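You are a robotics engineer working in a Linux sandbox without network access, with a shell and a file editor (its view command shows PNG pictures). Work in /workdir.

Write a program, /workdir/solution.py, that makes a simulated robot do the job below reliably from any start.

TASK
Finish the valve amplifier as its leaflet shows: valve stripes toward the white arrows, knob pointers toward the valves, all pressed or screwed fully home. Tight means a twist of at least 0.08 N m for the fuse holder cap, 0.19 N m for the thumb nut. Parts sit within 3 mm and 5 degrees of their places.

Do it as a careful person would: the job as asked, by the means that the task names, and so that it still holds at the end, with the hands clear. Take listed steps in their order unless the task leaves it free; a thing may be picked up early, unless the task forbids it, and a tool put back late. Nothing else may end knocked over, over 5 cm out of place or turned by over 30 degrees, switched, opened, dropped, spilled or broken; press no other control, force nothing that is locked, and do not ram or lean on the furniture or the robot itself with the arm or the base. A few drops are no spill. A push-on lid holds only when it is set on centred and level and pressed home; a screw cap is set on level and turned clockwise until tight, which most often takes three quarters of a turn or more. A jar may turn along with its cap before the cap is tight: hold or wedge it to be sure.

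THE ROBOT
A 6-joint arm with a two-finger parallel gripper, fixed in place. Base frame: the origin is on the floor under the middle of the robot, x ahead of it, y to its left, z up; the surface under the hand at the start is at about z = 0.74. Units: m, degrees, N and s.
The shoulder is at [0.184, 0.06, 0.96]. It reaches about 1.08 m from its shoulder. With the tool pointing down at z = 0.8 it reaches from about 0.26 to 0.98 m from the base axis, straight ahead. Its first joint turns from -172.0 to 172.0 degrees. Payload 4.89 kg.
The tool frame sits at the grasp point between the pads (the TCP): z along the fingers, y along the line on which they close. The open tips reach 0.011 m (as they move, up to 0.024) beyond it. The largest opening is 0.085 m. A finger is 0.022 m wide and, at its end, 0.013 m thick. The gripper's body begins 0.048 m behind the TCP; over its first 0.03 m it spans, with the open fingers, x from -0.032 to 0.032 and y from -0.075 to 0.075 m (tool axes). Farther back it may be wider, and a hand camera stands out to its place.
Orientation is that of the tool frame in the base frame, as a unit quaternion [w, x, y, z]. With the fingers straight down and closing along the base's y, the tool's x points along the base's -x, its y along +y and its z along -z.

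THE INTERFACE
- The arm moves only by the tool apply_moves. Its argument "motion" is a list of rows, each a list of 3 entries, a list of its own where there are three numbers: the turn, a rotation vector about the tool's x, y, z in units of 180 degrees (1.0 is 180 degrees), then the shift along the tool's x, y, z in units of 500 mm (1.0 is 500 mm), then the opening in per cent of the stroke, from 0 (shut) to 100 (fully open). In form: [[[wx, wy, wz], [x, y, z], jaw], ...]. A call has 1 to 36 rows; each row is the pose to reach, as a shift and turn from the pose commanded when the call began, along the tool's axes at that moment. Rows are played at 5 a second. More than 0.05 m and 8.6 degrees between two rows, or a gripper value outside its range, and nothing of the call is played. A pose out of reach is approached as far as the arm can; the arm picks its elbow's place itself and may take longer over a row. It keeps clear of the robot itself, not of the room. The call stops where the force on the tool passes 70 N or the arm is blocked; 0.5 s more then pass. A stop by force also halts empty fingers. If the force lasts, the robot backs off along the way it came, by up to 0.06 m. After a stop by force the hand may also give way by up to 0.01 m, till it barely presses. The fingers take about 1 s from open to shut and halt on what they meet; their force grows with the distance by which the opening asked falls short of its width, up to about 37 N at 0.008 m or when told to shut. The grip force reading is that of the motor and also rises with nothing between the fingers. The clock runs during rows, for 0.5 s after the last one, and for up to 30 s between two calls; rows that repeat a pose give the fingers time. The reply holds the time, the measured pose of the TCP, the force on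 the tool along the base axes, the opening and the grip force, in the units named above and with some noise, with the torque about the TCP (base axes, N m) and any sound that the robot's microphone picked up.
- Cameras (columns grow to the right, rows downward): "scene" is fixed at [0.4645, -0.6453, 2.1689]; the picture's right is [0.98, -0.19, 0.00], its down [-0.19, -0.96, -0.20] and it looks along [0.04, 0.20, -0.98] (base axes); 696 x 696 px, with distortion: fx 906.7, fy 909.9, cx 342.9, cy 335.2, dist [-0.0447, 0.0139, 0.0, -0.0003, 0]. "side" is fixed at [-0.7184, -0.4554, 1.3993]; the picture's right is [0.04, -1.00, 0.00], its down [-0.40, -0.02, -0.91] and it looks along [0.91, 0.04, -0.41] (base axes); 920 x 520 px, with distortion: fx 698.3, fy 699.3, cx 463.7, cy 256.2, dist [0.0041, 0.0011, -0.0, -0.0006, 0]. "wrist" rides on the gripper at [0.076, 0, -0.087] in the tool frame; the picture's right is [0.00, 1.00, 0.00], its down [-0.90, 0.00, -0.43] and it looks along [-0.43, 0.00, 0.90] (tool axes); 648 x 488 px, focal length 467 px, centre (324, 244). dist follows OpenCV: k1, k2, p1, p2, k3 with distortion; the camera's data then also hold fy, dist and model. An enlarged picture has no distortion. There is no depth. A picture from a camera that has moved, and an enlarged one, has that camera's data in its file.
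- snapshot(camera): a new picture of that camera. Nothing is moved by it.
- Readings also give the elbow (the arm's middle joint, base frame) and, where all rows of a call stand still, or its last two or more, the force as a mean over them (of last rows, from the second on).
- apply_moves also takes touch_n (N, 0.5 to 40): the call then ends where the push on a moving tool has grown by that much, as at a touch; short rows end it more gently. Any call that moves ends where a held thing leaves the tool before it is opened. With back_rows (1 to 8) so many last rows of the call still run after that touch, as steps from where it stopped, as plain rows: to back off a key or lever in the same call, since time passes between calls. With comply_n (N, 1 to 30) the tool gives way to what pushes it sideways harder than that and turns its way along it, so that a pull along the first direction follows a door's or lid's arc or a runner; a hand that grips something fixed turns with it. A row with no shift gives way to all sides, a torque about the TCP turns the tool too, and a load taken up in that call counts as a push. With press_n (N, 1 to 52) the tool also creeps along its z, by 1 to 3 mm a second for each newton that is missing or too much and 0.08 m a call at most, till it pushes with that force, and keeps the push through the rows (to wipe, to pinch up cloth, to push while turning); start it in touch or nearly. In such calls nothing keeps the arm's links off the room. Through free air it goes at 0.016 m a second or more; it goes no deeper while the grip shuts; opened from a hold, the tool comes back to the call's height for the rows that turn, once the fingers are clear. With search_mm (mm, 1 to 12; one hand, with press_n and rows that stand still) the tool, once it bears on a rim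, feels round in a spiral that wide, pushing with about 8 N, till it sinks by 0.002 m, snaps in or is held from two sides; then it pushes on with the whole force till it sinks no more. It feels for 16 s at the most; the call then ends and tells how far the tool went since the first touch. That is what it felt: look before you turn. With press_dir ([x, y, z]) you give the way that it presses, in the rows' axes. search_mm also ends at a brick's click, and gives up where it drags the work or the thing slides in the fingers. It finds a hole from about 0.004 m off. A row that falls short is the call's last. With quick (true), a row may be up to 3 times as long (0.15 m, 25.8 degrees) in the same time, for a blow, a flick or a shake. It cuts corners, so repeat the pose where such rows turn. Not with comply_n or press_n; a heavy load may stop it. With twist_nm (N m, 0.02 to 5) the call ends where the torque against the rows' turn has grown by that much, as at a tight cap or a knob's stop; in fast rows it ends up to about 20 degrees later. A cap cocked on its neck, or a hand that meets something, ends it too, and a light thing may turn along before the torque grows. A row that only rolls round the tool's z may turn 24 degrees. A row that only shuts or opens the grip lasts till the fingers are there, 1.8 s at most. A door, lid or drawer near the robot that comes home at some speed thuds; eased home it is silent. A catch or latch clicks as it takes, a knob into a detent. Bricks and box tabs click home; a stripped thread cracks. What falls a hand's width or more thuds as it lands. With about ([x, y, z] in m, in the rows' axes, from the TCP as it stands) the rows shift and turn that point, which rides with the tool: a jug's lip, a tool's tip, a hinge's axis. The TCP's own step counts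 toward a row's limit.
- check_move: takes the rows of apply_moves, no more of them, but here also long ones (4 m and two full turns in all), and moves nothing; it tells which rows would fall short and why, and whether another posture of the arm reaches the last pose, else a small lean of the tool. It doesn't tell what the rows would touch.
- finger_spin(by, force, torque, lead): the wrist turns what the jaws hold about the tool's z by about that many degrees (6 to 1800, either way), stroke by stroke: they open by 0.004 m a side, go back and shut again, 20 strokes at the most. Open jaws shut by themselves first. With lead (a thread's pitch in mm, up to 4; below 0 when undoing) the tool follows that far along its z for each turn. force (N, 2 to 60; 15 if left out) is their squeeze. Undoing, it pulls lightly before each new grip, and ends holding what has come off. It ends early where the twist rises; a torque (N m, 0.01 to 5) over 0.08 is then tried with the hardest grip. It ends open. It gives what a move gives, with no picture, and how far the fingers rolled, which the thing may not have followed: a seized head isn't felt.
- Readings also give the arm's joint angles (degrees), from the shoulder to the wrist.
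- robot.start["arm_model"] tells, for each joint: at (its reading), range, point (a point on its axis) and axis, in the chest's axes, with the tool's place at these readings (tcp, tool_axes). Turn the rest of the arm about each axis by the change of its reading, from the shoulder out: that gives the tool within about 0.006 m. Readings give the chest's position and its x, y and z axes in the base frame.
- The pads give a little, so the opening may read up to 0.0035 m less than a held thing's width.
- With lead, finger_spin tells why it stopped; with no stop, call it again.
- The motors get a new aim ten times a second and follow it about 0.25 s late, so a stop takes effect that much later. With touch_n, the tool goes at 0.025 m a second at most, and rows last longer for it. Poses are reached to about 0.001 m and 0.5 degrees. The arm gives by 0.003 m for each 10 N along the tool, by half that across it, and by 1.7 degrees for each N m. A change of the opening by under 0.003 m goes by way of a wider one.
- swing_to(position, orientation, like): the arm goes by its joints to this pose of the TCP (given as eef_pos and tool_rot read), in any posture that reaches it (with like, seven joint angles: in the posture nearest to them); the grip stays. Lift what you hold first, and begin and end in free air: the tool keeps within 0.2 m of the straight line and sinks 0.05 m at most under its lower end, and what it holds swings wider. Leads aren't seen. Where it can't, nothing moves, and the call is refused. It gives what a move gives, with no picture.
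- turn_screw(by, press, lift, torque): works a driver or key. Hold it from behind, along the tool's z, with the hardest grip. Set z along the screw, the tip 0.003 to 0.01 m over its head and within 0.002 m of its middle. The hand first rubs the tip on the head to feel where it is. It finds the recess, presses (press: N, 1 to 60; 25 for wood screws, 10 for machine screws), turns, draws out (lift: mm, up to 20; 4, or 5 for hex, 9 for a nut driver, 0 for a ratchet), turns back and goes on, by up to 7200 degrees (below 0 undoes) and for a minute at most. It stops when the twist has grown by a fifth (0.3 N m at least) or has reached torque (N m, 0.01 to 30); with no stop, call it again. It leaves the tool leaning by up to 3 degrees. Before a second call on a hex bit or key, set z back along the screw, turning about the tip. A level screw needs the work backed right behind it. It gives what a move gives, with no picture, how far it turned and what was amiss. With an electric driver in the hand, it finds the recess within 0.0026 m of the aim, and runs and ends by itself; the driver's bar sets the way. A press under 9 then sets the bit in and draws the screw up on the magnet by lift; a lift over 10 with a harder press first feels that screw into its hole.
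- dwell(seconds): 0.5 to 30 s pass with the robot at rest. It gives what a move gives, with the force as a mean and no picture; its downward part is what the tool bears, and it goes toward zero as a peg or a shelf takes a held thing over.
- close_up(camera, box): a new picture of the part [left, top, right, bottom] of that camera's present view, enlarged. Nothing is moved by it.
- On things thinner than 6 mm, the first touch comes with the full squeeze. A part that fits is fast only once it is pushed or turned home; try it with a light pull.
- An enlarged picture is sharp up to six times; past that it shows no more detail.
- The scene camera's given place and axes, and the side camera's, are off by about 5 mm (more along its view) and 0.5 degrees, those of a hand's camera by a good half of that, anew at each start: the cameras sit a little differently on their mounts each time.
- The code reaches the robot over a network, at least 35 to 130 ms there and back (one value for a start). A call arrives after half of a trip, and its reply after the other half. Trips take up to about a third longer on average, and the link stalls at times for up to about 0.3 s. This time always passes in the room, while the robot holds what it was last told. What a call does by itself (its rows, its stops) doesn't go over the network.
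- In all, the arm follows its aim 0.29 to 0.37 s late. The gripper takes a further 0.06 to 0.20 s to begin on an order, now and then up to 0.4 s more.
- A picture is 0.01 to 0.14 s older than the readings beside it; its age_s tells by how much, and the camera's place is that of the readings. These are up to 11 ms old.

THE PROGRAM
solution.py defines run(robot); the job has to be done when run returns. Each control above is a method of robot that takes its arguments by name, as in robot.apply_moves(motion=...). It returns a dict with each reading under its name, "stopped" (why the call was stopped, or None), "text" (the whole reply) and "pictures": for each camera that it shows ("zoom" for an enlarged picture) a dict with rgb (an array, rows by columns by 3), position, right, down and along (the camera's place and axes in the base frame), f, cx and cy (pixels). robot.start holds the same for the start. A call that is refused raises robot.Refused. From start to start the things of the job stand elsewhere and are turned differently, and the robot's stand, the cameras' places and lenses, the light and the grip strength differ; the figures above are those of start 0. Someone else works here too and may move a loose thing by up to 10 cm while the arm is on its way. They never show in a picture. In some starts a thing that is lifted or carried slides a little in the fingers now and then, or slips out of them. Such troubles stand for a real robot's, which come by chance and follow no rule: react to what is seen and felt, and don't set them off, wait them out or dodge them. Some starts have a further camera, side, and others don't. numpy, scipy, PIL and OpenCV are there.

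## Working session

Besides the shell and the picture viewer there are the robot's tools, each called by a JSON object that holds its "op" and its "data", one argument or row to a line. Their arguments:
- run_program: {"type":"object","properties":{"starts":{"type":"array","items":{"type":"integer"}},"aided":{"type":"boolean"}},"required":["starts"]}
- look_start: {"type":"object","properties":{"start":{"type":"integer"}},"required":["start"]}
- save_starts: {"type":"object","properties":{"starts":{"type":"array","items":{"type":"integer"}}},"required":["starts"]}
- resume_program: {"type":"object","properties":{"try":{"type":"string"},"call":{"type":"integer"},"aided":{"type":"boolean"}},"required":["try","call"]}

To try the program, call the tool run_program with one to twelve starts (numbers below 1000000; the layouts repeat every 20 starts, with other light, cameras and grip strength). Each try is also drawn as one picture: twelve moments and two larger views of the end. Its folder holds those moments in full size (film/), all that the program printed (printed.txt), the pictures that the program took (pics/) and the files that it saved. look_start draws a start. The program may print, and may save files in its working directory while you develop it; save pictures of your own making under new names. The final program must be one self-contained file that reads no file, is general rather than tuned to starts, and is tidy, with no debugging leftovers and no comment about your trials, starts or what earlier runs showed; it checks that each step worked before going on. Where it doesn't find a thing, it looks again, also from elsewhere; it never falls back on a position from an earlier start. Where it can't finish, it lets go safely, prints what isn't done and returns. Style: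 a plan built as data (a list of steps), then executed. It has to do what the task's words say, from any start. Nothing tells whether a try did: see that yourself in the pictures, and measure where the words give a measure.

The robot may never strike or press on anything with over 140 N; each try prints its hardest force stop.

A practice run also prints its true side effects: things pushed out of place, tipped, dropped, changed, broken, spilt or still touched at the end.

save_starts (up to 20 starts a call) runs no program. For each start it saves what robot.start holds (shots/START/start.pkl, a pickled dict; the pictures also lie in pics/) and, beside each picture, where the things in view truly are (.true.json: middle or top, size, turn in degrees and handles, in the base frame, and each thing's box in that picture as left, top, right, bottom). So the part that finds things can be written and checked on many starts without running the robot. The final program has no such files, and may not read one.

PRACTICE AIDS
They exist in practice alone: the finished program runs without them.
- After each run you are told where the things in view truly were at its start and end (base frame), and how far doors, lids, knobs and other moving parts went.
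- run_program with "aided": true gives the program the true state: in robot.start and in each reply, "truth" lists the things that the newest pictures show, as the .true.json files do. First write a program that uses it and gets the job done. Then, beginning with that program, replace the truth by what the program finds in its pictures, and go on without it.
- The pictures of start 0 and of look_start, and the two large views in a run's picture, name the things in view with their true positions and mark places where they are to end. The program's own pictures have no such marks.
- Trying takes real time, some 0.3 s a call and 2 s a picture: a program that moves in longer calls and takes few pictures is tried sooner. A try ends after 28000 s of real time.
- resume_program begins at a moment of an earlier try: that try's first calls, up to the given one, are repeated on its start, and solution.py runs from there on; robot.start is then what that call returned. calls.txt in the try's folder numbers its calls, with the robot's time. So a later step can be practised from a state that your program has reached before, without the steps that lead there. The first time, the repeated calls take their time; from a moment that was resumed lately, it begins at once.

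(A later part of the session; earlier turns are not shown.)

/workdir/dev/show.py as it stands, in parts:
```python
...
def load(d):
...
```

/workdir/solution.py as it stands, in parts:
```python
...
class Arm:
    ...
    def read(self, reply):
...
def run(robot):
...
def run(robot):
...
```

```bash
cd /workdir; cat src/g_job.py
```

```text
# ---------------------------------------------------------------- handling the parts

class Grip:
    """How a kind of part is held and sent home.

    tips, width: the finger tips' height over the part's base, and the part's width there.
    seat: the base's height over the table when the part is home, or on the start of its thread.
    lead: how much higher it meets its fitting; below: how far it reaches down from its base.
    give: how far short of home a light touch may leave it once it has found its way in.
    push: the force in newtons under which it snaps home, if it does.
    mark: the direction that its stripe or pointer has to take, from the chassis' back.
    """

    def __init__(self, tips, width, seat, lead, below=0.0, give=3.5, push=None, mark=None):
        self.width, self.seat, self.lead, self.below = width, seat, lead, below
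        self.give, self.push, self.mark = give, push, mark
        self.height = tips + tip_length(width)
        self.opening = min(width + 12.0, STROKE)


class Thread:
    """How far a part sinks until it is tight, the turn per row of a stroke, and the twist in N m that counts as tight."""

    def __init__(self, depth, step, twist):
        self.depth, self.step, self.twist = depth, step, twist


KNOB_GRIP = Grip(9, 24, 65.5, 10.5, give=10.4, push=12, mark=0)
GRIPS = {SHORT_VALVE: Grip(28, 28, 76.5, 13, below=13, give=9.8, push=19, mark=180),
         TALL_VALVE: Grip(46, 32, 76.5, 13, below=13, give=9.8, push=19, mark=180),
         RECTIFIER: Grip(44, 42, 76.5, 13, below=13, give=9.8, push=19, mark=180),
         CAN: Grip(50, 38, 62, 79, give=7.0, push=10), RED_KNOB: KNOB_GRIP, BLACK_KNOB: KNOB_GRIP,
         JEWEL: Grip(6, 20, 62, 12, give=6.0, push=19), FUSE: Grip(19, 6, 65, 16),
         CAP: Grip(11, 22, 75, 22), NUT: Grip(3, 25.5, 195.5, 8), GUARD: Grip(2.5, 54, 175, 17)}
THREADS = {CAP: Thread(3.1, 4.0, 0.08), NUT: Thread(6.2, 8.0, 0.19)}
PITCH = 1.0
KNOBS = (RED_KNOB, BLACK_KNOB)
VALVES = (SHORT_VALVE, TALL_VALVE, RECTIFIER)
LEAST_ROOM, ENOUGH_ROOM, AMPLE_ROOM = 2.0, 5.0, 9.0
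HOVER = 35.0
LIGHT_TOUCH, SEATED_TWIST = 4.0, 0.11
FAINT_EDGES, FAINT_MARK = 0.33, 0.15
MARK_TOLERANCE = 4.0


def focus_height(kind):
    """The height over a part's base at which its telling edges are."""
    return 10.0 if kind in VALVES else kind.height if kind in (CAN, FUSE) else kind.height / 2


def read_mark(view, kind, base, axes=np.eye(3)):
    return pointer(view, base, axes) if kind in KNOBS else stripe(view, kind, base, axes)


class Fitter:
    """Takes parts from the bench and fits them.

    `held` is the part in the hand, in the hand's upright axes; `source` is the place and heading it was taken at.
    `blocked` lists places and headings at which the hand met something unforeseen.
    """

    def __init__(self, robot):
        self.arm = Arm(robot)
        self.bench = Bench(self.arm)
        self.held = self.source = None
        self.blocked = []

    # ------------------------------------------------------------ choosing headings

    def room(self, kind, base, headings):
        """The room that the hand has at each heading, with a part of this kind at that place."""
        grip = GRIPS[kind]
        tcp, columns = base + UP * grip.height, self.bench.columns(base)
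        room = np.array([clearance(columns, tcp, heading, grip.width, grip.opening) if self.arm.allows(tcp, heading) else -99.0
                         for heading in headings])
        for place, heading in self.blocked:
            if apart(place, base) < 10:
                room -= 20.0 * (abs(wrap(np.array(headings) - heading)) < 18)
        return room

    def seat(self, kind, spot):
        return self.bench.chassis.world(*spot, GRIPS[kind].seat)

    def sight(self, kind, base, headings):
        """Whether the hand camera sees a part at that place from just above it, at each heading."""
        columns = self.bench.columns(base)
        return np.array([in_sight(columns, base + UP * (kind.height + HOVER), heading, base + UP * kind.height / 2)
                         for heading in headings])

    def best_heading(self, kind, base):
        headings = self.bench.back + np.arange(-180.0, 180.0, 5.0)
        room = self.room(kind, base, headings)
        best = np.argmax(np.minimum(room, AMPLE_ROOM) + 3 * self.sight(kind, base, headings) - 0.01 * abs(headings - self.bench.back))
        return room[best], headings[best]

    def way_to_take(self, part, spot):
        """The room that is left, and the heading at which to take a part so that it can also be fitted."""
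        kind, grip = part.kind, GRIPS[part.kind]
        if grip.mark is None:
            return self.best_heading(kind, part.base)
        turns = np.arange(-165.0, 180.0, 30.0) if kind in KNOBS else np.arange(-70.0, 71.0, 5.0)
        headings = part.mark - grip.mark + turns
        room = np.minimum(self.room(kind, part.base, headings), self.room(kind, self.seat(kind, spot), self.bench.back + turns))
        if kind in KNOBS:
            best = np.argmax(np.minimum(room, AMPLE_ROOM) + 3 * self.sight(kind, part.base, headings) - 0.01 * abs(turns))
        else:
            best = np.argmax(np.minimum(room, ENOUGH_ROOM) - 0.08 * abs(turns))
        return room[best], headings[best]

    def free_stroke(self, kind, base):
        """The widest clockwise stroke that the hand can sweep at a place: its first heading and its angle."""
        headings = self.bench.back + np.arange(180.0, -181.0, -2.5)
        runs, count = ndimage.label(self.room(kind, base, headings) > 3.0)
        if not count:
            raise Trouble('there is no room to turn the %s' % kind.name)
        widest = headings[runs == 1 + np.argmax(np.bincount(runs)[1:])]
        return widest[0], widest[0] - widest[-1]

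    # ------------------------------------------------------------ taking and putting down

    def inspect(self, part, reach):
        """Looks closely at a part that stands under the hand."""
        kind = part.kind
        view = self.arm.look_at(part.base + UP * focus_height(kind), max(kind.radius, 10) + 12 + reach)
        score, base = pinpoint(view, kind, part.base, reach)
        NOTE('inspect', kind.name, score, base - part.base, part=Part(kind, base))
        if score < FAINT_EDGES:
            raise Trouble('the %s is not where it was seen' % kind.name)
        part.base = base
        if GRIPS[kind].mark is not None:
            strength, mark = read_mark(view, kind, base)
            NOTE('mark', strength, mark, part.mark)
            if strength > 2 * FAINT_MARK:
                part.mark = mark
            elif part.mark is None:
                raise Trouble('the mark on the %s does not show' % kind.name)

    def take(self, kind, spot):
        arm, bench = self.arm, self.bench
        parts = [part for part in bench.parts if part.kind is kind]
        if not parts:
            raise Trouble('no %s was found' % kind.name)
        part = max(parts, key=lambda p: self.best_heading(kind, p.base)[0]) if kind in LOOSE_STOCK else parts[0]
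        arm.jaw = GRIPS[kind].opening
        if kind in LOOSE_STOCK:
            bench.go(at_height(part.base, bench.table + bench.level), self.best_heading(kind, part.base)[1], ease=False)
            self.inspect(part, 6.0)
        elif kind in VALVES:
            heading = max(part.mark + 180 + np.array([35.0, -35.0]), key=lambda h: abs(wrap(h - bench.rack.yaw)))
            bench.go(at_height(part.base, bench.table + 165), heading, ease=False)
            self.inspect(part, 3.0)
        room, heading = self.way_to_take(part, spot)
        NOTE('way', room, wrap(heading - bench.back))
        if room < LEAST_ROOM and kind in KNOBS:
            headings = part.mark + np.arange(15.0, 360.0, 30.0)
            self.grasp(part, headings[np.argmax(self.room(kind, part.base, headings))])
            base = self.roomy_spot()
            part = self.put_down(base, self.best_heading(kind, base)[1])
            self.inspect(part, 4.0)
            room, heading = self.way_to_take(part, spot)
            NOTE('way', room, wrap(heading - bench.back))
        if room < 0:
            raise Trouble('there is no room to take the %s' % kind.name)
        self.grasp(part, heading)

    def approach(self, place, heading):
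        """Goes to a place, straight if the hand is over it already."""
        if apart(self.arm.aim, place) < 5 and abs(wrap(heading - self.arm.heading)) < 5:
            self.arm.move(place, heading, step=10.0)
        else:
            self.bench.go(place, heading)

    def close_on(self, kind, base, heading):
        """Lowers the open fingers round a part and shuts them."""
        arm, grip = self.arm, GRIPS[kind]
        tcp = base + UP * grip.height
        arm.settle(at_height(tcp, arm.aim[2]), heading)
        if arm.feel(tcp, 6.0) > 3.0:
            self.blocked.append((base, heading))
            raise Trouble('the fingers met something beside the %s' % kind.name)
        arm.settle(tcp, heading)
        arm.set_jaw(0.0, rows=2)
        if not -4.0 < arm.width - grip.width < 3.0:
            raise Trouble('the fingers missed the %s' % kind.name)

    def hold(self, part):
        """Notes that the fingers have shut on a part."""
        axes, grip = self.arm.upright, GRIPS[part.kind]
        mark = None if part.mark is None else part.mark - bearing(axes[:, 0])
        self.held = Part(part.kind, (part.base - self.arm.place) @ axes * [1, 0, 1], mark)
        self.bench.level = max(SAFE_LEVEL, POST_TOP + 20 + grip.height + grip.below)

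    def grasp(self, part, heading):
        arm, bench, kind, grip = self.arm, self.bench, part.kind, GRIPS[part.kind]
        arm.jaw = grip.opening
        bench.go(part.base + UP * (kind.height + HOVER), heading)
        self.inspect(part, 3.0)
        self.close_on(kind, part.base, heading)
        self.hold(part)
        self.source = (part.base, heading)
        bench.parts.remove(part)
        if kind in LOOSE_STOCK:
            bench.vacated.append(part.base)
        self.measure_hold(kind, (3.0, 0.0), (0.0, 0.0))
        arm.move(arm.aim + UP * (grip.below + 20), step=6.0, ease=False)

    def measure_hold(self, kind, reach, doubt):
        """Finds from a picture how the part sits in the fingers: across them, along them and, if that matters, turned."""
        arm, held, axes = self.arm, self.held, self.arm.upright
        base = arm.place + axes @ held.base
        view = arm.look_at(base + UP * focus_height(kind), max(kind.radius, 10) + 14 + 0.4 * reach[1])
        score, shift = edge_fit(view, *contour(view, kind, base, axes), axes.T[[0, 2]], reach, doubt)
        if held.mark is not None:
            score, further = edge_fit(view, *contour(view, kind, base + shift, axes), axes.T, 1.5)
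            shift = shift + further
        NOTE('hold', kind.name, score, held.base, shift @ axes, part=Part(kind, base + shift))
        if score < FAINT_EDGES:
            raise Trouble('the %s does not sit straight in the fingers' % kind.name)
        held.base = held.base + shift @ axes
        if held.mark is not None:
            strength, mark = read_mark(view, kind, base + shift, axes)
            NOTE('mark', strength, wrap(mark), wrap(held.mark))
            if strength > FAINT_MARK and abs(wrap(mark - held.mark)) < 40:
                held.mark = mark

    def holding(self):
        arm = self.arm
        return self.held is not None and not arm.slipped and arm.width > max(GRIPS[self.held.kind].width - 8.0, 1.5)

    def follow_slide(self):
        """Finds how far the held part has slid on the way."""
        kind = self.held.kind
        if not self.holding():
            raise Trouble('the %s slipped out of the fingers' % kind.name)
        if kind is GUARD:
            self.measure_guard()
        else:
            self.measure_hold(BARE_FUSE if kind is FUSE else kind, (4.0, min(kind.height, 22.0)), (0.03, 0.008))

    def tcp_for(self, base, heading):
        return base - rot_z(heading) @ self.held.base

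    def lower(self, home, give):
        """Lowers the held part until it is within `give` of the tool's place `home`, feeling for the way in."""
        arm = self.arm
        arm.heard = ''
        for _ in range(2):
            left = arm.feel(home, LIGHT_TOUCH, 2.0 if self.held.kind is CAN else 1.0, beyond=4.0)
            NOTE('lowered', self.held.kind.name, left, arm.heard)
            if left < give or 'snap' in arm.heard:
                return home
            arm.search(8.0)
            NOTE('searched', arm.place - home, arm.heard)
            home = at_height(arm.place, home[2])
            if arm.place[2] - home[2] < give or 'snap' in arm.heard:
                return home
        raise Trouble('the %s did not go in' % self.held.kind.name)

    def let_go(self):
        """Opens the fingers and lifts them off the part."""
        arm, kind = self.arm, self.held.kind
        clear = kind.height + self.held.base[2] + tip_length(GRIPS[kind].width) + 12
        self.held, self.bench.level = None, SAFE_LEVEL
        arm.set_jaw(GRIPS[kind].opening, rows=2)
        arm.move(arm.aim + UP * clear, step=10.0)

    def roomy_spot(self):
        """The roomiest spot among and between the places where parts have stood."""
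        bench = self.bench
        known = np.array([part.base for part in bench.parts if part.kind in LOOSE_STOCK] + bench.vacated)
        spots = ((known[:, None] + known) / 2).reshape(-1, 3)
        columns = bench.columns(np.zeros(3))
        gaps = np.linalg.norm(spots[:, None, :2] - columns[:, :2], axis=2) - columns[:, 2] - 0.7 * (columns[:, 3] - bench.table).clip(0, 100)
        return spots[np.argmax(gaps.min(1))]

    def put_down(self, base, heading):
        """Stands the held part on the table or in its seat of the rack."""
        arm, bench, held = self.arm, self.bench, self.held
        bench.go(self.tcp_for(base, heading) + UP * 40, heading)
        if held.kind in RACK_STOCK:
            self.lower(self.tcp_for(base, heading), 7.0)
        else:
            arm.feel(self.tcp_for(base, heading), LIGHT_TOUCH, step=2.0, beyond=12.0)
        self.let_go()
        part = Part(held.kind, base, None if held.mark is None else held.mark + heading)
        if held.kind is GUARD:
            bench.guard = Frame(base, part.mark)
        else:
            bench.parts.append(part)
        return part

    # ------------------------------------------------------------ fitting

    def fit_heading(self, spot):
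        kind, grip = self.held.kind, GRIPS[self.held.kind]
        if kind is GUARD:
            headings = self.bench.chassis.yaw - self.held.mark + np.array([0.0, 180.0])
            return min(headings, key=lambda h: abs(self.arm.wrist_turn(self.seat(kind, spot), h)))
        if kind in THREADS:
            return self.free_stroke(kind, self.seat(kind, spot) - UP * THREADS[kind].depth)[0]
        if grip.mark is None:
            return self.best_heading(kind, self.seat(kind, spot))[1]
        return self.bench.back + grip.mark - self.held.mark

    def set_on(self, spot):
        """Carries the held part to its fitting and lowers it into it. Gives the tool's place with the part home."""
        arm, bench, kind, grip = self.arm, self.bench, self.held.kind, GRIPS[self.held.kind]
        seat, heading = self.seat(kind, spot), self.fit_heading(spot)
        if kind is not GUARD:
            bench.go(at_height(seat, bench.table + bench.level), bench.back if kind is NUT else heading, ease=False)
            bench.check_chassis()
        bench.go(self.tcp_for(seat, heading) + UP * (grip.lead + 24), heading)
        self.follow_slide()
        heading = self.fit_heading(spot)
        home = self.tcp_for(seat, heading)
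        NOTE('room', self.room(kind, seat, [heading]), wrap(heading - bench.back))
        arm.move(home + UP * (grip.lead + 4), heading, step=4.0)
        arm.settle(home + UP * (grip.lead + 4), heading)
        return self.lower(home, grip.give)

    def leave(self, base):
        """Leaves the held part on the chassis."""
        self.bench.fitted.append(Part(self.held.kind, self.bench.chassis.local(base)))
        self.let_go()

    def examine(self, kind, base):
        """How far a part stands above the place where it should be, and by how much its mark is off."""
        arm, bench, grip = self.arm, self.bench, GRIPS[kind]
        if kind in VALVES:
            bench.face(base, bench.back, -12, 320)
        view = arm.look_at(base + UP * focus_height(kind), max(kind.radius, 10) + 18)
        reach, doubt = ((2.5, 3.0), (0.0, 0.0)) if kind is FUSE else ((2.5 if grip.push else 1.0, 14.0), (0.0, 0.005))
        score, shift = edge_fit(view, *contour(view, kind, base, np.eye(3)), np.array([arm.upright[:, 1], UP]), reach, doubt)
        strength, mark = (0.0, 0.0) if grip.mark is None else read_mark(view, kind, base + shift)
        NOTE('gap', kind.name, score, shift, strength, None if grip.mark is None else wrap(mark - bench.back - grip.mark), part=Part(kind, base + shift))
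        if score < FAINT_EDGES:
            return np.inf, 0.0
        return shift[2], wrap(mark - bench.back - grip.mark) if strength > FAINT_MARK else 0.0

    def press(self, kind, base, heading):
        """Presses on a part's top with the shut fingers."""
        arm = self.arm
        top = base + UP * (kind.height + tip_length(0.0))
        self.approach(top + UP * 25, heading)
        arm.set_jaw(0.0)
        arm.feel(top, GRIPS[kind].push + 8, 1.0, beyond=12.0)
        arm.move(top + UP * 20, step=5.0)
        arm.set_jaw(GRIPS[kind].opening)

    def take_off(self, base, heading):
        """Takes the part that was fitted last back into the hand."""
        arm, part = self.arm, self.bench.fitted[-1]
        kind, grip = part.kind, GRIPS[part.kind]
        arm.jaw = grip.opening
        self.approach(base + UP * (kind.height + HOVER), heading)
        self.close_on(kind, base, heading)
        self.bench.fitted.pop()
        self.hold(Part(kind, base, None if grip.mark is None else self.bench.back + grip.mark))
        arm.feel(arm.aim + UP * (grip.lead + 10), 30.0, 1.0, way=UP)
        self.follow_slide()

    def push_on(self, kind, spot):
        arm, grip, seat = self.arm, GRIPS[kind], self.seat(kind, spot)
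        self.take(kind, spot)
        home = self.set_on(spot)
        heading = arm.heading
        if grip.push is not None and 'snap' not in arm.heard:
            arm.feel(home, grip.push, 1.0, beyond=0.33 * grip.push + 5)
            NOTE('pushed', kind.name, arm.place - home, arm.heard)
        arm.move(at_height(home, arm.place[2]), ease=False)
        self.leave(seat)
        gap, twist = self.examine(kind, seat)
        for _ in range(2):
            if grip.push is not None and 'snap' not in arm.heard and gap < np.inf:
                self.press(kind, seat, heading)
                gap, twist = self.examine(kind, seat)
        home = 'snap' in arm.heard or gap < (1.5 if grip.push else 4.0)
        if not home or abs(twist) > MARK_TOLERANCE or FORCE(kind):
            self.take_off(seat, heading)
            raise Trouble('the %s did not sit right' % kind.name)

    def regrip(self, kind, place, heading):
        arm = self.arm
        arm.set_jaw(GRIPS[kind].width + 8)
        arm.move(place, heading, ease=False)
        arm.settle(place, heading)
        arm.set_jaw(0.0)
        if abs(arm.width - GRIPS[kind].width) > 3.0:
            raise Trouble('the %s is not on its thread' % kind.name)

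    def tighten(self, thread, sweep):
        """Turns on in small steps and stops under load. Tells whether the wrist felt the twist that counts as tight."""
        twists = []
        while len(twists) < min(sweep, 100.0) / 2.0 and max(twists, default=0.0) < thread.twist + 0.07:
            self.arm.turn(2.0, 2.0)
            twists.append(self.arm.twist)
        NOTE('tighten', (100 * np.array(twists)).astype(int))
        return twists[-1] >= thread.twist + 0.07 or np.mean(sorted(twists)[-5:]) > thread.twist + 0.03

    def screw_on(self, kind, spot):
        arm, bench, grip, thread = self.arm, self.bench, GRIPS[kind], THREADS[kind]
        tight = self.seat(kind, spot) - UP * thread.depth
        self.take(kind, spot)
        first, sweep = self.free_stroke(kind, tight)
        NOTE('stroke', wrap(first - bench.back), sweep)
        self.set_on(spot)
        self.held.base = -UP * grip.height
        turned, seated = 0.0, False
        while True:
            roll = arm.roll
            if seated and self.tighten(thread, sweep):
                break
            left = max(thread.depth - PITCH * turned / 360, 0.0)
            seated = not seated and not arm.turn(sweep, thread.step, min(PITCH * sweep / 360, left), twist_nm=SEATED_TWIST)
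            turned += arm.roll - roll
            if turned > 360 * (thread.depth / PITCH + 3):
                raise Trouble('the %s does not get tight' % kind.name)
            self.regrip(kind, tight + UP * (grip.height + max(thread.depth - PITCH * turned / 360, 0.0)), first)
        NOTE('seated', kind.name, turned, arm.heard)
        self.leave(tight)
        if self.examine(kind, tight)[0] > 2.0 and turned < 300 * thread.depth / PITCH:
            raise Trouble('the %s is tight but not home' % kind.name)

    def measure_guard(self):
        hand = Frame(self.arm.place, bearing(self.arm.upright[:, 0]))
        score, guard = fit_frame(self.arm.look(), Frame(hand.world(*self.held.base), hand.yaw + self.held.mark), *GUARD_EDGES, reach=4.0)
        NOTE('hold guard', score, hand.local(guard.origin), wrap(guard.yaw - hand.yaw))
        if score < 0.45:
            raise Trouble('the guard does not sit straight in the fingers')
        self.held = Part(GUARD, hand.local(guard.origin), wrap(guard.yaw - hand.yaw))

    def take_guard(self):
        arm, bench, grip = self.arm, self.bench, GRIPS[GUARD]
        if bench.guard is None:
            raise Trouble('the guard was not found')
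        middle = bench.guard.origin
        across = min(bench.guard.yaw + np.array([90.0, -90.0]), key=lambda h: abs(arm.wrist_turn(middle, h)))
        _, guard = find_guard(bench.see(middle + UP * GUARD_TOP, across, 5, 400), bench.guard, 120, range(-40, 41, 4))
        guard = Frame(guard.origin, min((guard.yaw, guard.yaw + 180), key=lambda h: abs(arm.wrist_turn(middle, h))))
        arm.jaw = grip.opening
        bench.go(guard.world(0, 0, grip.height + 40), guard.yaw)
        score, guard = fit_frame(arm.look(), guard, *GUARD_EDGES)
        NOTE('guard', score)
        if score < 0.5:
            raise Trouble('the guard is not where it was seen')
        self.close_on(GUARD, guard.origin, guard.yaw)
        self.hold(Part(GUARD, guard.origin, guard.yaw))
        self.source, bench.guard = (guard.origin, guard.yaw), None
        arm.move(arm.aim + UP * 30, step=5.0, ease=False)

    def lay_on(self, kind, spot):
        bench, seat = self.bench, Frame(self.seat(kind, spot), self.bench.chassis.yaw)
        bench.check_chassis()
        self.take_guard()
        self.set_on(spot)
        self.leave(seat.origin)
        score, guard = fit_frame(bench.see(seat.origin, bench.back, 15, 330), seat, *GUARD_EDGES)
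        NOTE('guard on', score, seat.local(guard.origin), wrap(guard.yaw - seat.yaw))
        if score < 0.45 or apart(guard.origin, seat.origin) > 2.5:
            raise Trouble('the guard does not lie on its posts')

    # ------------------------------------------------------------ after a trouble

    def clear_hand(self):
        """Puts back what the hand holds, lifts the hand clear and opens it."""
        arm, bench = self.arm, self.bench
        arm.resume()
        if self.holding():
            arm.move(arm.aim + UP * 30, step=5.0)
            self.put_down(*self.source)
        else:
            self.held, bench.level = None, SAFE_LEVEL
            arm.set_jaw(min(max(arm.width + 8.0, arm.jaw), STROKE))
        clear = at_height(arm.aim, max(arm.aim[2], bench.table + bench.level + 30))
        bench.go(arm.within_reach(clear, pointing_down(arm.heading)), arm.heading, ease=False)
        arm.set_jaw(STROKE)

    def recover(self, kind):
        self.clear_hand()
        self.bench.find_again(kind)
```

```bash
cd /workdir; cat src/h_plan.py src/d_stray.py dev/proto.py dev/proto3.py dev/fallen.py dev/common.py dev/dbg.py dev/x_plain.py dev/x_fall.py
```

```text
# ---------------------------------------------------------------- the plan

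ATTEMPTS = 6
# The leaflet's steps as (action, part, place on the chassis, name of the place).
PLAN = [
    (Fitter.push_on, SHORT_VALVE, SOCKETS[0], 'socket 1'),
    (Fitter.push_on, SHORT_VALVE, SOCKETS[1], 'socket 2'),
    (Fitter.push_on, TALL_VALVE, SOCKETS[2], 'socket 3'),
    (Fitter.push_on, TALL_VALVE, SOCKETS[3], 'socket 4'),
    (Fitter.push_on, RECTIFIER, SOCKETS[4], 'socket 5'),
    (Fitter.push_on, CAN, SOCKETS[0], 'valve 1'),
    (Fitter.push_on, CAN, SOCKETS[1], 'valve 2'),
    (Fitter.push_on, RED_KNOB, SHAFTS[0], 'shaft 1'),
    (Fitter.push_on, BLACK_KNOB, SHAFTS[1], 'shaft 2'),
    (Fitter.push_on, BLACK_KNOB, SHAFTS[2], 'shaft 3'),
    (Fitter.push_on, RED_KNOB, SHAFTS[3], 'shaft 4'),
    (Fitter.push_on, JEWEL, LAMP, 'the lamp'),
    (Fitter.push_on, FUSE, HOLDER, 'the fuse holder'),
    (Fitter.screw_on, CAP, HOLDER, 'the fuse holder'),
    (Fitter.lay_on, GUARD, (0.0, 0.0), 'the posts'),
    (Fitter.screw_on, NUT, POSTS[0], 'the left post'),
    (Fitter.screw_on, NUT, POSTS[1], 'the right post'),
]


def carry_out(fitter, action, kind, spot):
    """Does one step. After a trouble it clears the hand, looks again and has another go."""
    fitted = len(fitter.bench.fitted)
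    for attempt in range(ATTEMPTS):
        NOTE('==', kind.name, attempt)
        try:
            if attempt:
                fitter.recover(kind)
            return action(fitter, kind, spot)
        except Trouble as trouble:
            print('%s: %s' % (kind.name, trouble))
            NOTE('!!', trouble)
            if len(fitter.bench.fitted) > fitted:
                break
    raise Trouble('the %s could not be fitted' % kind.name)


def run(robot):
    fitter, steps = Fitter(robot), list(PLAN)
    try:
        fitter.bench.survey()
        while steps:
            carry_out(fitter, *steps[0][:3])
            steps.pop(0)
    except (Trouble, robot.Refused) as trouble:
        print('Stopped: %s' % trouble)
    try:
        fitter.clear_hand()
    except (Trouble, robot.Refused) as trouble:
        print('The hand may not be clear: %s' % trouble)
    for _, kind, _, place in steps:
        print('Not done: the %s on %s' % (kind.name, place))
    if not steps:
        print('The amplifier is finished.')


# ---------------------------------------------------------------- finding a part that has fallen

class Relief:
    """The heights of upright columns (x, y, radius, top) as a map around a place on the table."""

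    STEP, CELLS = 2.0, 800

    def __init__(self, middle, columns):
        self.corner = middle[:2] - self.STEP * self.CELLS / 2
        heights = np.full((self.CELLS, self.CELLS), middle[2], np.float32)
        for column in columns[np.argsort(columns[:, 3])]:
            cv2.circle(heights, self.cell(column).tolist(), int(round(column[2] / self.STEP)), column[3], -1)
        self.heights = cv2.morphologyEx(heights, cv2.MORPH_CLOSE, np.ones((5, 5), np.uint8))
        self.widened = {}

    def cell(self, points):
        return np.clip(np.rint((points[..., :2] - self.corner) / self.STEP), 0, self.CELLS - 1).astype(int)

    def top(self, points, radius=0.0):
        """The greatest height within that distance of each point."""
        if radius not in self.widened:
            size = 2 * int(radius / self.STEP) + 1
            self.widened[radius] = cv2.dilate(self.heights, cv2.getStructuringElement(cv2.MORPH_ELLIPSE, (size, size)))
        cell = self.cell(points)
        return self.widened[radius][cell[..., 1], cell[..., 0]]

    def hides(self, points, eye):
        ray = (eye - points) / (eye[2] - points[..., 2:])
        return np.any([self.top(points + rise * ray) > points[..., 2] + rise for rise in np.geomspace(6, 150, 14)], 0)

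    def shade(self, view, middle):
        """Marks what is hidden around a point as unseen."""
        rows, cols = np.indices(view.clear.shape)[:, ::4, ::4]
        rays = np.dstack([(np.dstack([cols, rows]) - view.centre) / view.focal, np.ones(rows.shape)]) @ view.axes.T
        hidden = self.hides(view.place + rays * (middle[2] - view.place[2]) / np.minimum(rays[..., 2:], -0.1), view.place)
        view.clear &= cv2.resize((~hidden).astype(np.uint8), view.clear.shape[::-1])


class Shape:
    """The edges of a body in its own frame, and points of it that have its colour.

    Each edge point has a second point along its edge and the normals of two faces. A crease shows where
    either face does; a `smooth` point shows only on the silhouette. A round body is spun to face each camera.
    """

    def __init__(self, points, onward, normals, smooth, tinted, is_round):
        self.points, self.tangents, self.normals, self.smooth = points, onward - points, normals, smooth
        self.tinted, self.is_round = np.reshape(tinted, (-1, 3)), is_round
        self.middle = (points.min(0) + points.max(0)) / 2
        self.size = np.ptp(points, axis=0).max()

    def toward(self, view, bases, axes):
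        """For each pose: the axes to be used in a view, as rows, and how well each edge point shows."""
        sight = view.place - bases
        sight /= np.linalg.norm(sight, axis=1, keepdims=True)
        if self.is_round:
            side = np.cross(axes[..., 2], sight)
            side /= np.linalg.norm(side, axis=1, keepdims=True)
            axes = np.stack([np.cross(side, axes[..., 2]), side, axes[..., 2]], -1)
        first, second = np.einsum('ni,nij->nj', sight, axes) @ self.normals.transpose(1, 2, 0)
        return axes.transpose(0, 2, 1), np.clip(np.where(self.smooth, 1.5 - 7 * abs(first), 6 * np.maximum(first, second)), 0, 1)


def turned_shape(profile, bands, tinted):
    """A round body from its profile of (radius, height), bottom to top, and further rings that show on its side."""
    profile = np.array(profile, float)
    steps = np.diff(profile, axis=0)
    faces = steps[:, ::-1] * [1, -1] / np.linalg.norm(steps, axis=1, keepdims=True)
    rings = [(ring, (1, 0), (1, 0), False) for ring in bands]
    for ring, before, after in zip(profile, np.vstack([faces[:1], faces]), np.vstack([faces, faces[-1:]])):
        smooth = 0.85 < before @ after < 0.9999
        rings.append((ring, (before + after) / 2 if smooth else before, after, smooth))
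    pieces, angles = [], np.arange(9.0, 360.0, 18.0)
    for ring, first, second, smooth in rings:
        points, onward, first, second = (ring_points(0.0, np.eye(3), *pair, angles + turn)
                                         for pair, turn in ((ring, 0), (ring, 1), (first, 0), (second, 0)))
        pieces.append((points, onward, np.stack([first, second], 1), [smooth] * len(points)))
    for low, high, face in zip(profile, profile[1:], faces):
        for side in (-1, 1) if face[0] > 0.5 else ():
            points, onward = line_points(np.array([(0, *low), (0, *high)]) * [1, side, 1])
            pieces.append((points, onward, np.tile([0, side * face[0], face[1]], (len(points), 2, 1)), [True] * len(points)))
    return Shape(*(np.concatenate(part) for part in zip(*pieces)), np.outer(tinted, UP), True)


KNOB_SHAPE = turned_shape(((3.4, 0), (11.9, 0), (11.7, 17), (10.3, 19), (0.1, 19))[:4], (), (5, 10, 14))
SHAPES = {}


def edge_map(view, middle, blur):
    """For each pixel the direction of its edge, as the cosine and sine of twice the angle, and whether it is seen."""
    logs = np.log(view.smoothed(middle, blur) + 10.0)
    dx, dy = (cv2.Sobel(logs, cv2.CV_32F, *axis, scale=blur / view.grain(middle) / 8) for axis in ((1, 0), (0, 1)))
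    xx, yy, xy = (dx * dx).mean(2), (dy * dy).mean(2), (dx * dy).mean(2)
    power = xx + yy + 0.05 ** 2
    return np.dstack([(xx - yy) / power, 2 * xy / power, np.ones_like(power)]) * view.clear[..., None]


def rate_poses(shape, views, edge_maps, tint_maps, middles, axes):
    """How well the pictures bear out each pose: up to 1 for the edges, less a share for the wrong colour."""
    bases = middles - axes @ shape.middle
    gain, count, wrong = 0.0, 0.0, 0.0
    for view, edges, tint in zip(views, edge_maps, tint_maps):
        turn, shown = shape.toward(view, bases, axes)
        local = (middles.mean(0) - view.place) @ view.axes
        dx, dy = np.moveaxis(shape.tangents @ (turn @ (view.axes[:, :2] - np.outer(view.axes[:, 2], local[:2] / local[2]))), -1, 0)
        pixels = view.pixels(bases[:, None] + shape.points @ turn).astype(np.float32)
        cos, sin, seen = np.moveaxis(cv2.remap(edges, pixels, None, cv2.INTER_LINEAR), -1, 0)
        gain += (shown * (cos * (dy * dy - dx * dx) - 2 * sin * dx * dy) / (dx * dx + dy * dy + 1e-12)).sum(1)
        count += (shown * (0.2 + 0.6 * seen)).sum(1) + 0.1 * len(shape.points)
        if len(shape.tinted):
            wrong += view.colours(bases[:, None] + shape.tinted @ turn, tint).mean(1)
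    return gain / count - 0.3 * wrong / len(views)


def fit_pose(views, kind, around):
    """The pose of a part whose coloured portion is near a place: its score, its base and its axes."""
    shape, rng, count = SHAPES[kind], np.random.default_rng(0), 10000
    tint_maps = [(1 - likeness(view.smoothed(around, 1.0), view.grey, kind.tint)) * view.clear for view in views]
    tilts = np.where(rng.random(count) < 0.5, rng.normal(90, 6, count), rng.uniform(0, 180, count))
    axes = Rotation.from_euler('ZY', np.c_[rng.uniform(0, 360, count), tilts], degrees=True).as_matrix()
    offset = shape.middle - shape.tinted.mean(0) if len(shape.tinted) else UP * rng.normal(0, 0.25 * shape.size, (count, 1))
    middles = around + rng.normal(0, 6, (count, 3)) + (axes @ offset[..., None])[..., 0]
    for blur, keep, rounds in ((2.5, 40, 5), (1.2, 12, 8), (0.5, 3, 12)):
        edge_maps = [edge_map(view, around, blur) for view in views]
        best = []
        for i in np.argsort(-rate_poses(shape, views, edge_maps, tint_maps, middles, axes))[:1500]:
            gaps = np.linalg.norm(middles[best] - middles[i], axis=1) + shape.size / 2 * np.linalg.norm(axes[best, :, 2] - axes[i, :, 2], axis=1)
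            if len(best) < keep and (gaps > 2 * blur).all():
                best.append(i)
        middles, axes = np.tile(middles[best], (2, 1)), np.vstack([axes[best], axes[best] * [1, -1, -1]])
        for k in range(rounds):
            spread = np.linspace(0, 2 * blur * 0.82 ** k, 24)[:, None, None]
            shifts, turns = spread * rng.normal(size=(2, 24, len(middles), 3))
            tried = (middles + shifts).reshape(-1, 3)
            turned = Rotation.from_rotvec(turns.reshape(-1, 3) / (0.4 * shape.size)).as_matrix() @ np.tile(axes, (24, 1, 1))
            scores = rate_poses(shape, views, edge_maps, tint_maps, tried, turned).reshape(24, -1)
            picks = scores.argmax(0) * len(middles) + np.arange(len(middles))
            middles, axes, scores = tried[picks], turned[picks], scores.max(0)
    i = np.argmax(scores)
    RIVAL[0] = max([s for s, a in zip(scores, axes) if a[:, 2] @ axes[i, :, 2] < 0.8], default=0)
    return scores[i], middles[i] - axes[i] @ shape.middle, axes[i]
from fallen import *

SHORT_VALVE.tint=((-9, 9), (0.5, 9), (-0.25, 0.3))
RECTIFIER.tint=((-0.5, 9), (0.08, 0.45), (0.12, 0.6))
TALL_VALVE.tint=((-9, -0.55), (-0.15, 0.2), (-0.25, 0.1))
GUARD.tint=((0.0, 9), (0.0, 0.3), (0.05, 0.45))
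FUSE.tint=((0.0, 9), (-0.15, 0.18), (-0.25, 0.15))

def bodies(self):
    """The corners of boxes round the parts that wait or are fitted."""
    things = [(part.kind, Frame(part.base, 0.0)) for part in self.parts]
    things += [(part.kind, Frame(self.chassis.world(*part.base), self.chassis.yaw)) for part in self.fitted]
    things += [(GUARD, self.guard)] * (self.guard is not None)
    out=[]
    for kind, frame in things:
        if kind is GUARD: out.append(frame.world(*box_corners((-171, -30, 0), (171, 30, 16)).T))
        else: out.append(np.vstack([ring_points(frame.origin, np.eye(3), kind.radius + 3, z, np.arange(0, 360, 30)) for z in (0, kind.height + 2)]))
    return out

def emptied(view, bodies):
    """The view with the bodies painted over from their surroundings."""
    mask = View(view.picture); mask.place, mask.axes = view.place, view.axes
    for corners in bodies: cover(mask, corners)
    mask.rgb = cv2.inpaint(view.rgb, 1 - mask.clear, 2, cv2.INPAINT_TELEA)
    return mask

def news(pairs, kind, points, relief):
    total, weight = 0.0, 0.0
    for old, new in pairs:
        seen = new.shows(points) & old.sees(points)
        seen[seen] = ~relief.hides(points[seen], new.place)
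        before, now = (view.colours(points, cv2.GaussianBlur(view.rgb, (0, 0), 1.2)) for view in (old, new))
        light, red, yellow = tints(now, before)
        change = np.clip(np.sqrt(light ** 2 + 4 * red ** 2 + 4 * yellow ** 2) / 0.25 - 0.5, 0, 1)
        total, weight = total + seen * change * likeness(now, table_grey(new), kind.tint), weight + seen
    return total / (weight + 0.7)

def search(b, pairs, kind):
    relief = Relief(b.chassis.origin, b.columns(np.zeros(3)))
    x, y = grid(520, 290, 2.0)
    points = b.chassis.world(x, y + 40)
    size = min(kind.radius, 16.0)
    points[..., 2] = relief.top(points) + min(size, kind.height)
    raw = news(pairs, kind, points, relief)
    score = cv2.GaussianBlur(raw.astype(np.float32), (0, 0), 0.25 * size if kind not in (CAN,GUARD) else kind.radius*0.4)
    rows, cols = np.nonzero((score == ndimage.maximum_filter(score, 25)) & (score > 0.08))
    return sorted(((float(score[r, c]), points[r, c]) for r, c in zip(rows, cols)), key=lambda c: -c[0]), raw

def setup(run):
    M,ch,S=scene(run); first,last=bench_of(ch,S['first']),bench_of(ch,S['last'])
    n=S['first']['refs']; n0=S['first']['n']
    olds=[m['view'] for m in M[:n0]]; assert len(olds)==n
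    news_=[m['view'] for m in M[S['last']['n']:S['last']['n']+n]]
    B=bodies(first); pairs=[(emptied(o,B),v) for o,v in zip(olds,news_)]
    for v in news_:
        for c in bodies(last): cover(v,c)
    return M,ch,S,last,pairs
NAME={'short preamp valve':[SHORT_VALVE],'tall power valve':[TALL_VALVE],'bulbous rectifier valve':[RECTIFIER],'valve shield can':[CAN],'pointer knob':[RED_KNOB,BLACK_KNOB],'lamp jewel':[JEWEL],'fuse holder cap':[CAP],'thumb nut':[NUT],'fuse':[FUSE],'valve guard':[GUARD]}
def kind_of(t,M,n):
    ks=NAME[t['name']]
    if len(ks)==1: return ks[0]
    c=1000*np.array(t['centre']); r=[tints(M[n+k]['view'].colours(c[None,None]+np.zeros((1,2,3)),M[n+k]['view'].smoothed(c,3))[0,0],table_grey(M[0]['view']))[1] for k in range(4)]
    return RED_KNOB if max(r)>0.45 else BLACK_KNOB
if __name__=='__main__':
    out=[]
    for run in RUNS[int(sys.argv[1])::2]:
        t0=time.time(); M,ch,S,b,pairs=setup(run); res={}; line=[]
        for t,n in S['things']:
            k=kind_of(t,M,n); c=1000*np.array(t['centre'])
            if k not in res: res[k]=search(b,pairs,k)
            F=res[k][0]; lim={CAN:35,GUARD:160}.get(k,50 if k in VALVES else 18)
            hit=[i for i,f in enumerate(F) if apart(f[1],c)<lim]
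            line.append('%s z%d: '%(k.name[:9],c[2]-740)+('MISS' if not hit else '#%d %.2f d%d'%(hit[0],F[hit[0]][0],apart(F[hit[0]][1],c))))
            out.append((run,n,k.name,F[hit[0]][1] if hit else None))
        print(run[-2:],'%ds'%(time.time()-t0),' | '.join(line),flush=True)
    pickle.dump(out,open('/tmp/cand%s.pkl'%sys.argv[1],'wb'))
from proto import *
RIVAL=[0]
PROFILES={
 'knob': ([(3.4,0),(11.9,0),(11.7,17),(10.6,19),(10.3,19)],[],(5,10,14)),
 'lamp jewel': ([(7.0,0),(9.6,0),(9.6,12),(8.8,15),(7,17.6),(4,19.4),(0.5,20)],[(9.7,4),(9.7,8)],(10,13,16)),
 'fuse holder cap': ([(7.2,0),(10.8,0),(10.8,28),(9.7,29),(9.4,29)],[],(7,14,22)),
 'thumb nut': ([(3.25,0),(7,0),(7,5),(12.65,5),(12.65,14.8),(3.25,14.8)],[],(7,10,13)),
 'shield can': ([(18,0),(19,0),(19,84),(8,84)],[],()),
 'short valve': ([(9,1),(15,1),(15,17),(13.8,17),(13.8,55),(12,60),(8,63),(0.5,64)],[(11.45,25.2),(11.45,46)],(5,9,13)),
 'tall valve': ([(9,1),(16,1),(16,20.5),(15.5,20.5),(15.5,77),(13.5,82),(9,85),(0.5,86)],[(11.45,29.1),(11.45,68)],(5,10,15)),
 'rectifier valve': ([(9,1),(16.6,1),(16.6,20.5),(15,20.5),(21,50),(21,62),(14,80),(14,90),(12,94.5),(8,97),(0.5,98)],[(11.45,29.1),(11.45,80)],(5,10,15)),
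}
def build():
    for n,k in KINDS.items():
        p=PROFILES.get('knob' if 'knob' in n else n)
        if p: SHAPES[k]=turned_shape(*p)
build()
def overlay(view, kind, base, axes, size=240):
    shape=SHAPES[kind]; turn,shown=shape.toward(view,base[None],axes[None]); shown=shown[0]>0.5
    P=view.pixels(base+shape.points@turn[0]); c=view.pixels(base+axes@shape.middle); r=0.62*max(shape.size,30)/view.grain(base)
    k=size/2/r; A=np.array([[k,0,size/2-k*c[0]],[0,k,size/2-k*c[1]]]); im=cv2.warpAffine((view.rgb*(0.6+0.4*view.clear[...,None])).astype(np.uint8),A,(size,size),flags=cv2.INTER_AREA if k<1 else cv2.INTER_CUBIC)
    for p in P[shown]: cv2.circle(im,tuple(np.rint(A@np.r_[p,1]).astype(int).tolist()),1,(255,0,255),-1)
    return im[...,::-1].copy()
CENTRE={SHORT_VALVE:25.5,TALL_VALVE:36.5,RECTIFIER:42.5}
def samples():
    C={(r,n):(k,p) for f in '01' for r,n,k,p in pickle.load(open('/tmp/cand%s.pkl'%f,'rb'))}
    out=[]
    for run in RUNS:
        M,ch,S=scene(run); b=bench_of(ch,S['last']); relief=Relief(ch.origin,b.columns(np.zeros(3))); grey=table_grey(M[10]['view'])
        for t,n in S['things']:
            k,p=C[run,n]
            if p is None: continue
            V=[M[n+j]['view'] for j in range(4)]
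            for v in V: relief.shade(v,p); v.grey=grey
            out.append((run[-2:],n,k,p,t,V,M[-1]['bias']))
    return out
if __name__=='__main__':
    if len(sys.argv)==1: pickle.dump(samples(),open('/tmp/samples.pkl','wb')); sys.exit()
    Z=[s for s in pickle.load(open('/tmp/samples.pkl','rb')) if KINDS[s[2]] in SHAPES and any(w in s[2] for w in sys.argv[2:])]
    ims=[];names=[];fits={};line=''
    for run,n,k,p,t,V,bias in sorted(Z,key=lambda s:s[2]):
        kind=KINDS[k]; t0=time.time()
        score,base,axes=fit_pose(V,kind,p)
        err=base+axes[:,2]*CENTRE.get(kind,kind.height/2)-1000*np.array(t['centre'])+bias*[1,1,0]; tilt=np.degrees(np.arccos(axes[2,2]))
        bad=np.linalg.norm(err)>3 or abs(tilt-t['tilt'])>5
        if bad: print(run,n,k[:9],'%.2f/%.2f'%(score,RIVAL[0]),err,'tilt %d/%d'%(tilt,t['tilt']),'BAD',flush=True)
        else: fits[run,n]=(base,axes); line+='%s %.2f/%.2f e%.1f t%+d | '%(k[:5],score,RIVAL[0],np.linalg.norm(err),tilt-t['tilt'])
        if bad or os.environ.get('ALL'):
            for v in (V[0],V[2]): ims.append(overlay(v,kind,base,axes,200)); names.append('%s %d'%(run,n))
    print(line,'%.1fs'%(time.time()-t0)); pickle.dump(fits,open('/tmp/fits_%s.pkl'%sys.argv[1],'wb'))
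    if ims: mont(ims[:48],8,'/tmp/%s.png'%sys.argv[1],1.0,names)
from common import *
for _f in sorted(glob.glob('/workdir/src/[f-g]*.py')): exec(compile(open(_f).read(),_f,'exec'))
def NOTE(*a,**k): pass
RUNS=sorted(os.path.basename(d) for d in glob.glob('/workdir/runs/025_*'))
KINDS={k.name:k for k in (RED_KNOB,BLACK_KNOB,JEWEL,CAP,NUT,CAN,SHORT_VALVE,TALL_VALVE,RECTIFIER,GUARD,FUSE)}
def scene(run):
    M,ch,_=data(run); S=pickle.load(open('/workdir/runs/%s/state.pkl'%run,'rb'))
    return M,ch,S
def bench_of(ch,st):
    b=Bench(None); b.chassis=ch
    for k in ('rack','guard','leaflet'): setattr(b,k,None if st[k] is None else Frame(*st[k]))
    b.parts=[Part(KINDS[n],p) for n,p in st['parts']]; b.fitted=[Part(KINDS[n],p) for n,p in st['fitted']]
    return b
import os,sys,glob,pickle,json,time; sys.path.insert(0,'/workdir/dev')
from show import load
from mont import mont
for _f in sorted(glob.glob('/workdir/src/[a-e]*.py')): exec(compile(open(_f).read(),_f,'exec'))
np.set_printoptions(precision=1,suppress=True,linewidth=200)
def data(d):
    M=load(d); last=M[-1]
    for m in M: m['view']=View(m,last['mount'] if m['tag']!='scene' else np.zeros(6))
    for m in M:
        if m['tag']!='scene': cover_fingers(m['view'],m['tool'],m['axes'],m['width'])
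    return M,Frame(*last['chassis']),last.get('truth')
SET=['012_start%d'%s for s in (2,5,7,9,12,13,16,18)]


import pickle, time, inspect as _inspect, traceback
np.set_printoptions(precision=1, suppress=True, linewidth=200)
_log = open('log.txt', 'w')
_G = {'n': 0, 'truth': None, 'bench': None}
def LOG(*a): print(*a, file=_log, flush=True)
def _fmt(v): return '%.2f' % v if isinstance(v, (float, np.floating)) else v
def _who(depth=2): return '<'.join(f.function for f in _inspect.stack(0)[depth:depth + 4] if f.function not in ('run', '<module>', '<listcomp>', '<lambda>', 'play', '_read', '_look'))
def NOTE(*a, part=None):
    extra = []
    if part is not None and _G['truth']:
        near = [t for t in _G['truth'] if 'chassis' not in t['name'] and np.hypot(*(np.array(t['centre'][:2]) * 1000 - part.base[:2])) < 15 and t['name'].split()[-1] == part.kind.name.split()[-1]]
        for t in near[:1]:
            extra = ['| truth', np.array(t['centre'][:2]) * 1000 - _G['arm'].bias[:2] - part.base[:2], 'top %.1f' % (1000 * t['foot_top_z'][1] - part.base[2] - part.kind.height), 'yaw', t['yaw'], 'tilt', t['tilt']]
    LOG('  *', *[_fmt(v) for v in a], *extra)
_SKIP = ('clock','eef_pos','tool_rot','contact_force','wrist_torque','gripper_width','grip_force','joint angles','elbow','chest position','chest axes','mean force',"joints allow a turn about the tool's z of",'truth')
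def SAY(a, tag):
    r = a.reply; extra = [l[:130] for l in r['text'].split('\n') if l.split(':')[0] not in _SKIP]
    b = _G['bench']; ch = b.chassis if b is not None else None
    p = ch.local(a.place) if ch is not None else a.place
    LOG(tag, 't', r['clock'], p, 'h %.1f' % wrap(bearing(a.axes[:, 1]) - 90 - (ch.yaw + 90 if ch is not None else 0)), 'F', a.force, 'Tz', r['wrist_torque'][2], 'w %.1f' % a.width, r['grip_force'], extra or '')
_read0, _look0, _bench0 = Arm.read, Arm.look, Bench.__init__
def _read(self, reply):
    new = reply is not getattr(self, 'reply', None)
    _read0(self, reply); _G['arm'] = self
    if new and not _G.get('quiet'): SAY(self, _who())
class _Spy:
    def __init__(self, robot): self._r = robot
    def __getattr__(self, name):
        f = getattr(self._r, name)
        if name not in ('snapshot', 'close_up'): return f
        def g(**kw):
            r = f(**kw); _G['truth'] = r.get('truth'); return r
        return g
def _look(self, box=None):
    if not isinstance(self.robot, _Spy): self.robot = _Spy(self.robot)
    view = _look0(self, box); tag = _who()
    p = {k: v for k, v in view.picture.items() if k != 'rgb'}
    b = _G['bench']; ch = b.chassis
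    _meta = open('meta%02d.pks' % (_G['n'] // 50), 'ab')
    pickle.dump(dict(p, png=cv2.imencode('.png', view.rgb)[1], tag=tag, tool=self.place.copy(), axes=self.axes.copy(), mount=self.mount.copy(), bias=self.bias.copy(), width=self.width, clock=self.reply['clock'], truth=_G['truth'], chassis=None if ch is None else (ch.origin, ch.yaw)), _meta); _meta.close()
    LOG('  # picture', _G['n'], tag); _G['n'] += 1
    return view
def _bench(self, arm): _bench0(self, arm); _G['bench'] = self
Arm.read, Arm.look, Bench.__init__ = _read, _look, _bench

def FORCE(kind): return False
_run = run
def run(robot):
    try: _run(robot)
    except Exception as e: LOG(traceback.format_exc()); print('failed', repr(e))

def FORCE(kind): return False
def let_fall(f, kind, spot, share):
    arm, bench = f.arm, f.bench
    seat, heading = f.seat(kind, spot), (f.fit_heading(spot) if kind not in THREADS else bench.back)
    level = bench.table + bench.level
    stops = arm.climb(arm.aim, arm.heading, 0.0, level) + [(at_height(seat, level), heading, 0.0)]
    poses = arm.route(stops, ease=False)
    k = max(int(share * len(poses)), 1)
    poses = poses + poses[-1:] * 4
    rows = [[list(Rotation.from_matrix(arm.aim_axes.T @ axes).as_rotvec() / np.pi), list(arm.aim_axes.T @ (place - arm.aim) / 500.0),
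             0.0 if j < k else min(100.0, 100 * (GRIPS[kind].width + 10) / STROKE)] for j, (place, axes) in enumerate(poses[:k + 4])]
    arm.read(arm.robot.apply_moves(motion=rows)); arm.resume(); arm.jaw = STROKE
    f.held, bench.level = None, SAFE_LEVEL
    arm.read(arm.robot.dwell(seconds=2.0))
    LOG('DROP', kind.name, 'at', bench.chassis.local(poses[k][0]), k, len(poses) - 4)
def state(bench):
    P = lambda parts: [(p.kind.name, p.base) for p in parts]
    F = lambda f: None if f is None else (f.origin, f.yaw)
    return dict(parts=P(bench.parts), fitted=P(bench.fitted), rack=F(bench.rack), guard=F(bench.guard), leaflet=F(bench.leaflet), n=_G['n'], refs=len(bench.references))
def run(robot):
    rng = np.random.default_rng(int(1e4 * abs(robot.start['eef_pos'][0] + robot.start['eef_pos'][1])) + 7)
    f = Fitter(robot); arm, bench = f.arm, f.bench; bench.survey()
    S = {'first': state(bench)}
    first = [p.base.copy() for p in bench.parts]
    for n, (action, kind, spot, _) in enumerate(PLAN):
        try:
            if n in (0, 2) and rng.random() < 0.5: action(f, kind, spot)
            elif rng.random() < (0.6 if kind is not GUARD else 0.5):
                f.take_guard() if kind is GUARD else f.take(kind, spot)
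                let_fall(f, kind, spot, 0.1 + 0.8 * rng.random())
                f.clear_hand()
        except Exception as e:
            LOG(traceback.format_exc())
            try: f.clear_hand()
            except Exception: LOG(traceback.format_exc())
    S['last'] = state(bench)
    T = {}
    for place, heading, lean, _ in bench.references:
        bench.go(place, heading, lean, ease=False); arm.look()
        for t in _G['truth']: T[(t['name'], tuple(np.round(t['centre'], 2)))] = t
    S['things'] = []
    pickle.dump(S, open('state.pkl', 'wb'))
    for t in T.values():
        c = 1000 * np.array(t['centre']); p = bench.chassis.local(c)
        if 'chassis' in t['name'] or p[2] < -5 or abs(p[0]) > 520 or p[1] > 330: continue
        if t['tilt'] < 3 and (any(apart(c, q) < 3 for q in first) or any(apart(p, q.base) < 3 for q in bench.fitted)): continue
        if 'guard' in t['name'] and bench.guard is not None: continue
        n = _G['n']
        try: bench.see_around(c + rng.normal(0, 5, 3) * [1, 1, 0], 200 if 'guard' in t['name'] else 80 if 'valve' in t['name'] else 45)
        except Trouble as e: LOG(traceback.format_exc()); continue
        S['things'].append((t, n)); LOG('THING', t['name'], p, t['tilt'])
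        pickle.dump(S, open('state.pkl', 'wb'))
    print(len(S['things']), 'things')
_run = run
def run(robot):
    try: _run(robot)
    except Exception as e: LOG(traceback.format_exc()); print('failed', repr(e))
```

```bash
cd /workdir; sed -i 's/^RIVAL=\[0\]$/RIVAL=[0]\nimport common; common.RIVAL=RIVAL/' dev/proto3.py
cat src/[abc]*.py src/d_room.py src/[e-h]*.py | grep -v '^ *NOTE(' | sed 's/ or FORCE(kind)//' > /tmp/baseline.py; cp /tmp/baseline.py solution.py; python3 -m py_compile solution.py; grep -n "NOTE\|FORCE" solution.py; wc -l solution.py
python3 - <<'E'
import pickle, types
src=open('/workdir/solution.py').read(); m=types.ModuleType('s'); exec(compile(src,'s','exec'),m.__dict__)
class R:
    class Refused(Exception): pass
    start=pickle.load(open('/workdir/shots/0/start.pkl','rb'))
    def apply_moves(self,**k): raise R.Refused('x')
m.run(R())
E
cd dev; (ls -la /tmp/samples.pkl; timeout 3000 python3 proto3.py a knob jewel cap nut > /tmp/a.txt 2>&1 &  timeout 3000 python3 proto3.py b valve can > /tmp/b.txt 2>&1 &) 
```

```text
1641 solution.py
Stopped: x
The hand may not be clear: x
Not done: the short valve on socket 1
Not done: the short valve on socket 2
Not done: the tall valve on socket 3
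Not done: the tall valve on socket 4
Not done: the rectifier valve on socket 5
Not done: the shield can on valve 1
Not done: the shield can on valve 2
Not done: the red knob on shaft 1
Not done: the black knob on shaft 2
Not done: the black knob on shaft 3
Not done: the red knob on shaft 4
Not done: the lamp jewel on the lamp
Not done: the fuse on the fuse holder
Not done: the fuse holder cap on the fuse holder
Not done: the valve guard on the posts
Not done: the thumb nut on the left post
Not done: the thumb nut on the right post
-rw-r--r-- 1 agent agent 471963491 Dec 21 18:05 /tmp/samples.pkl
```

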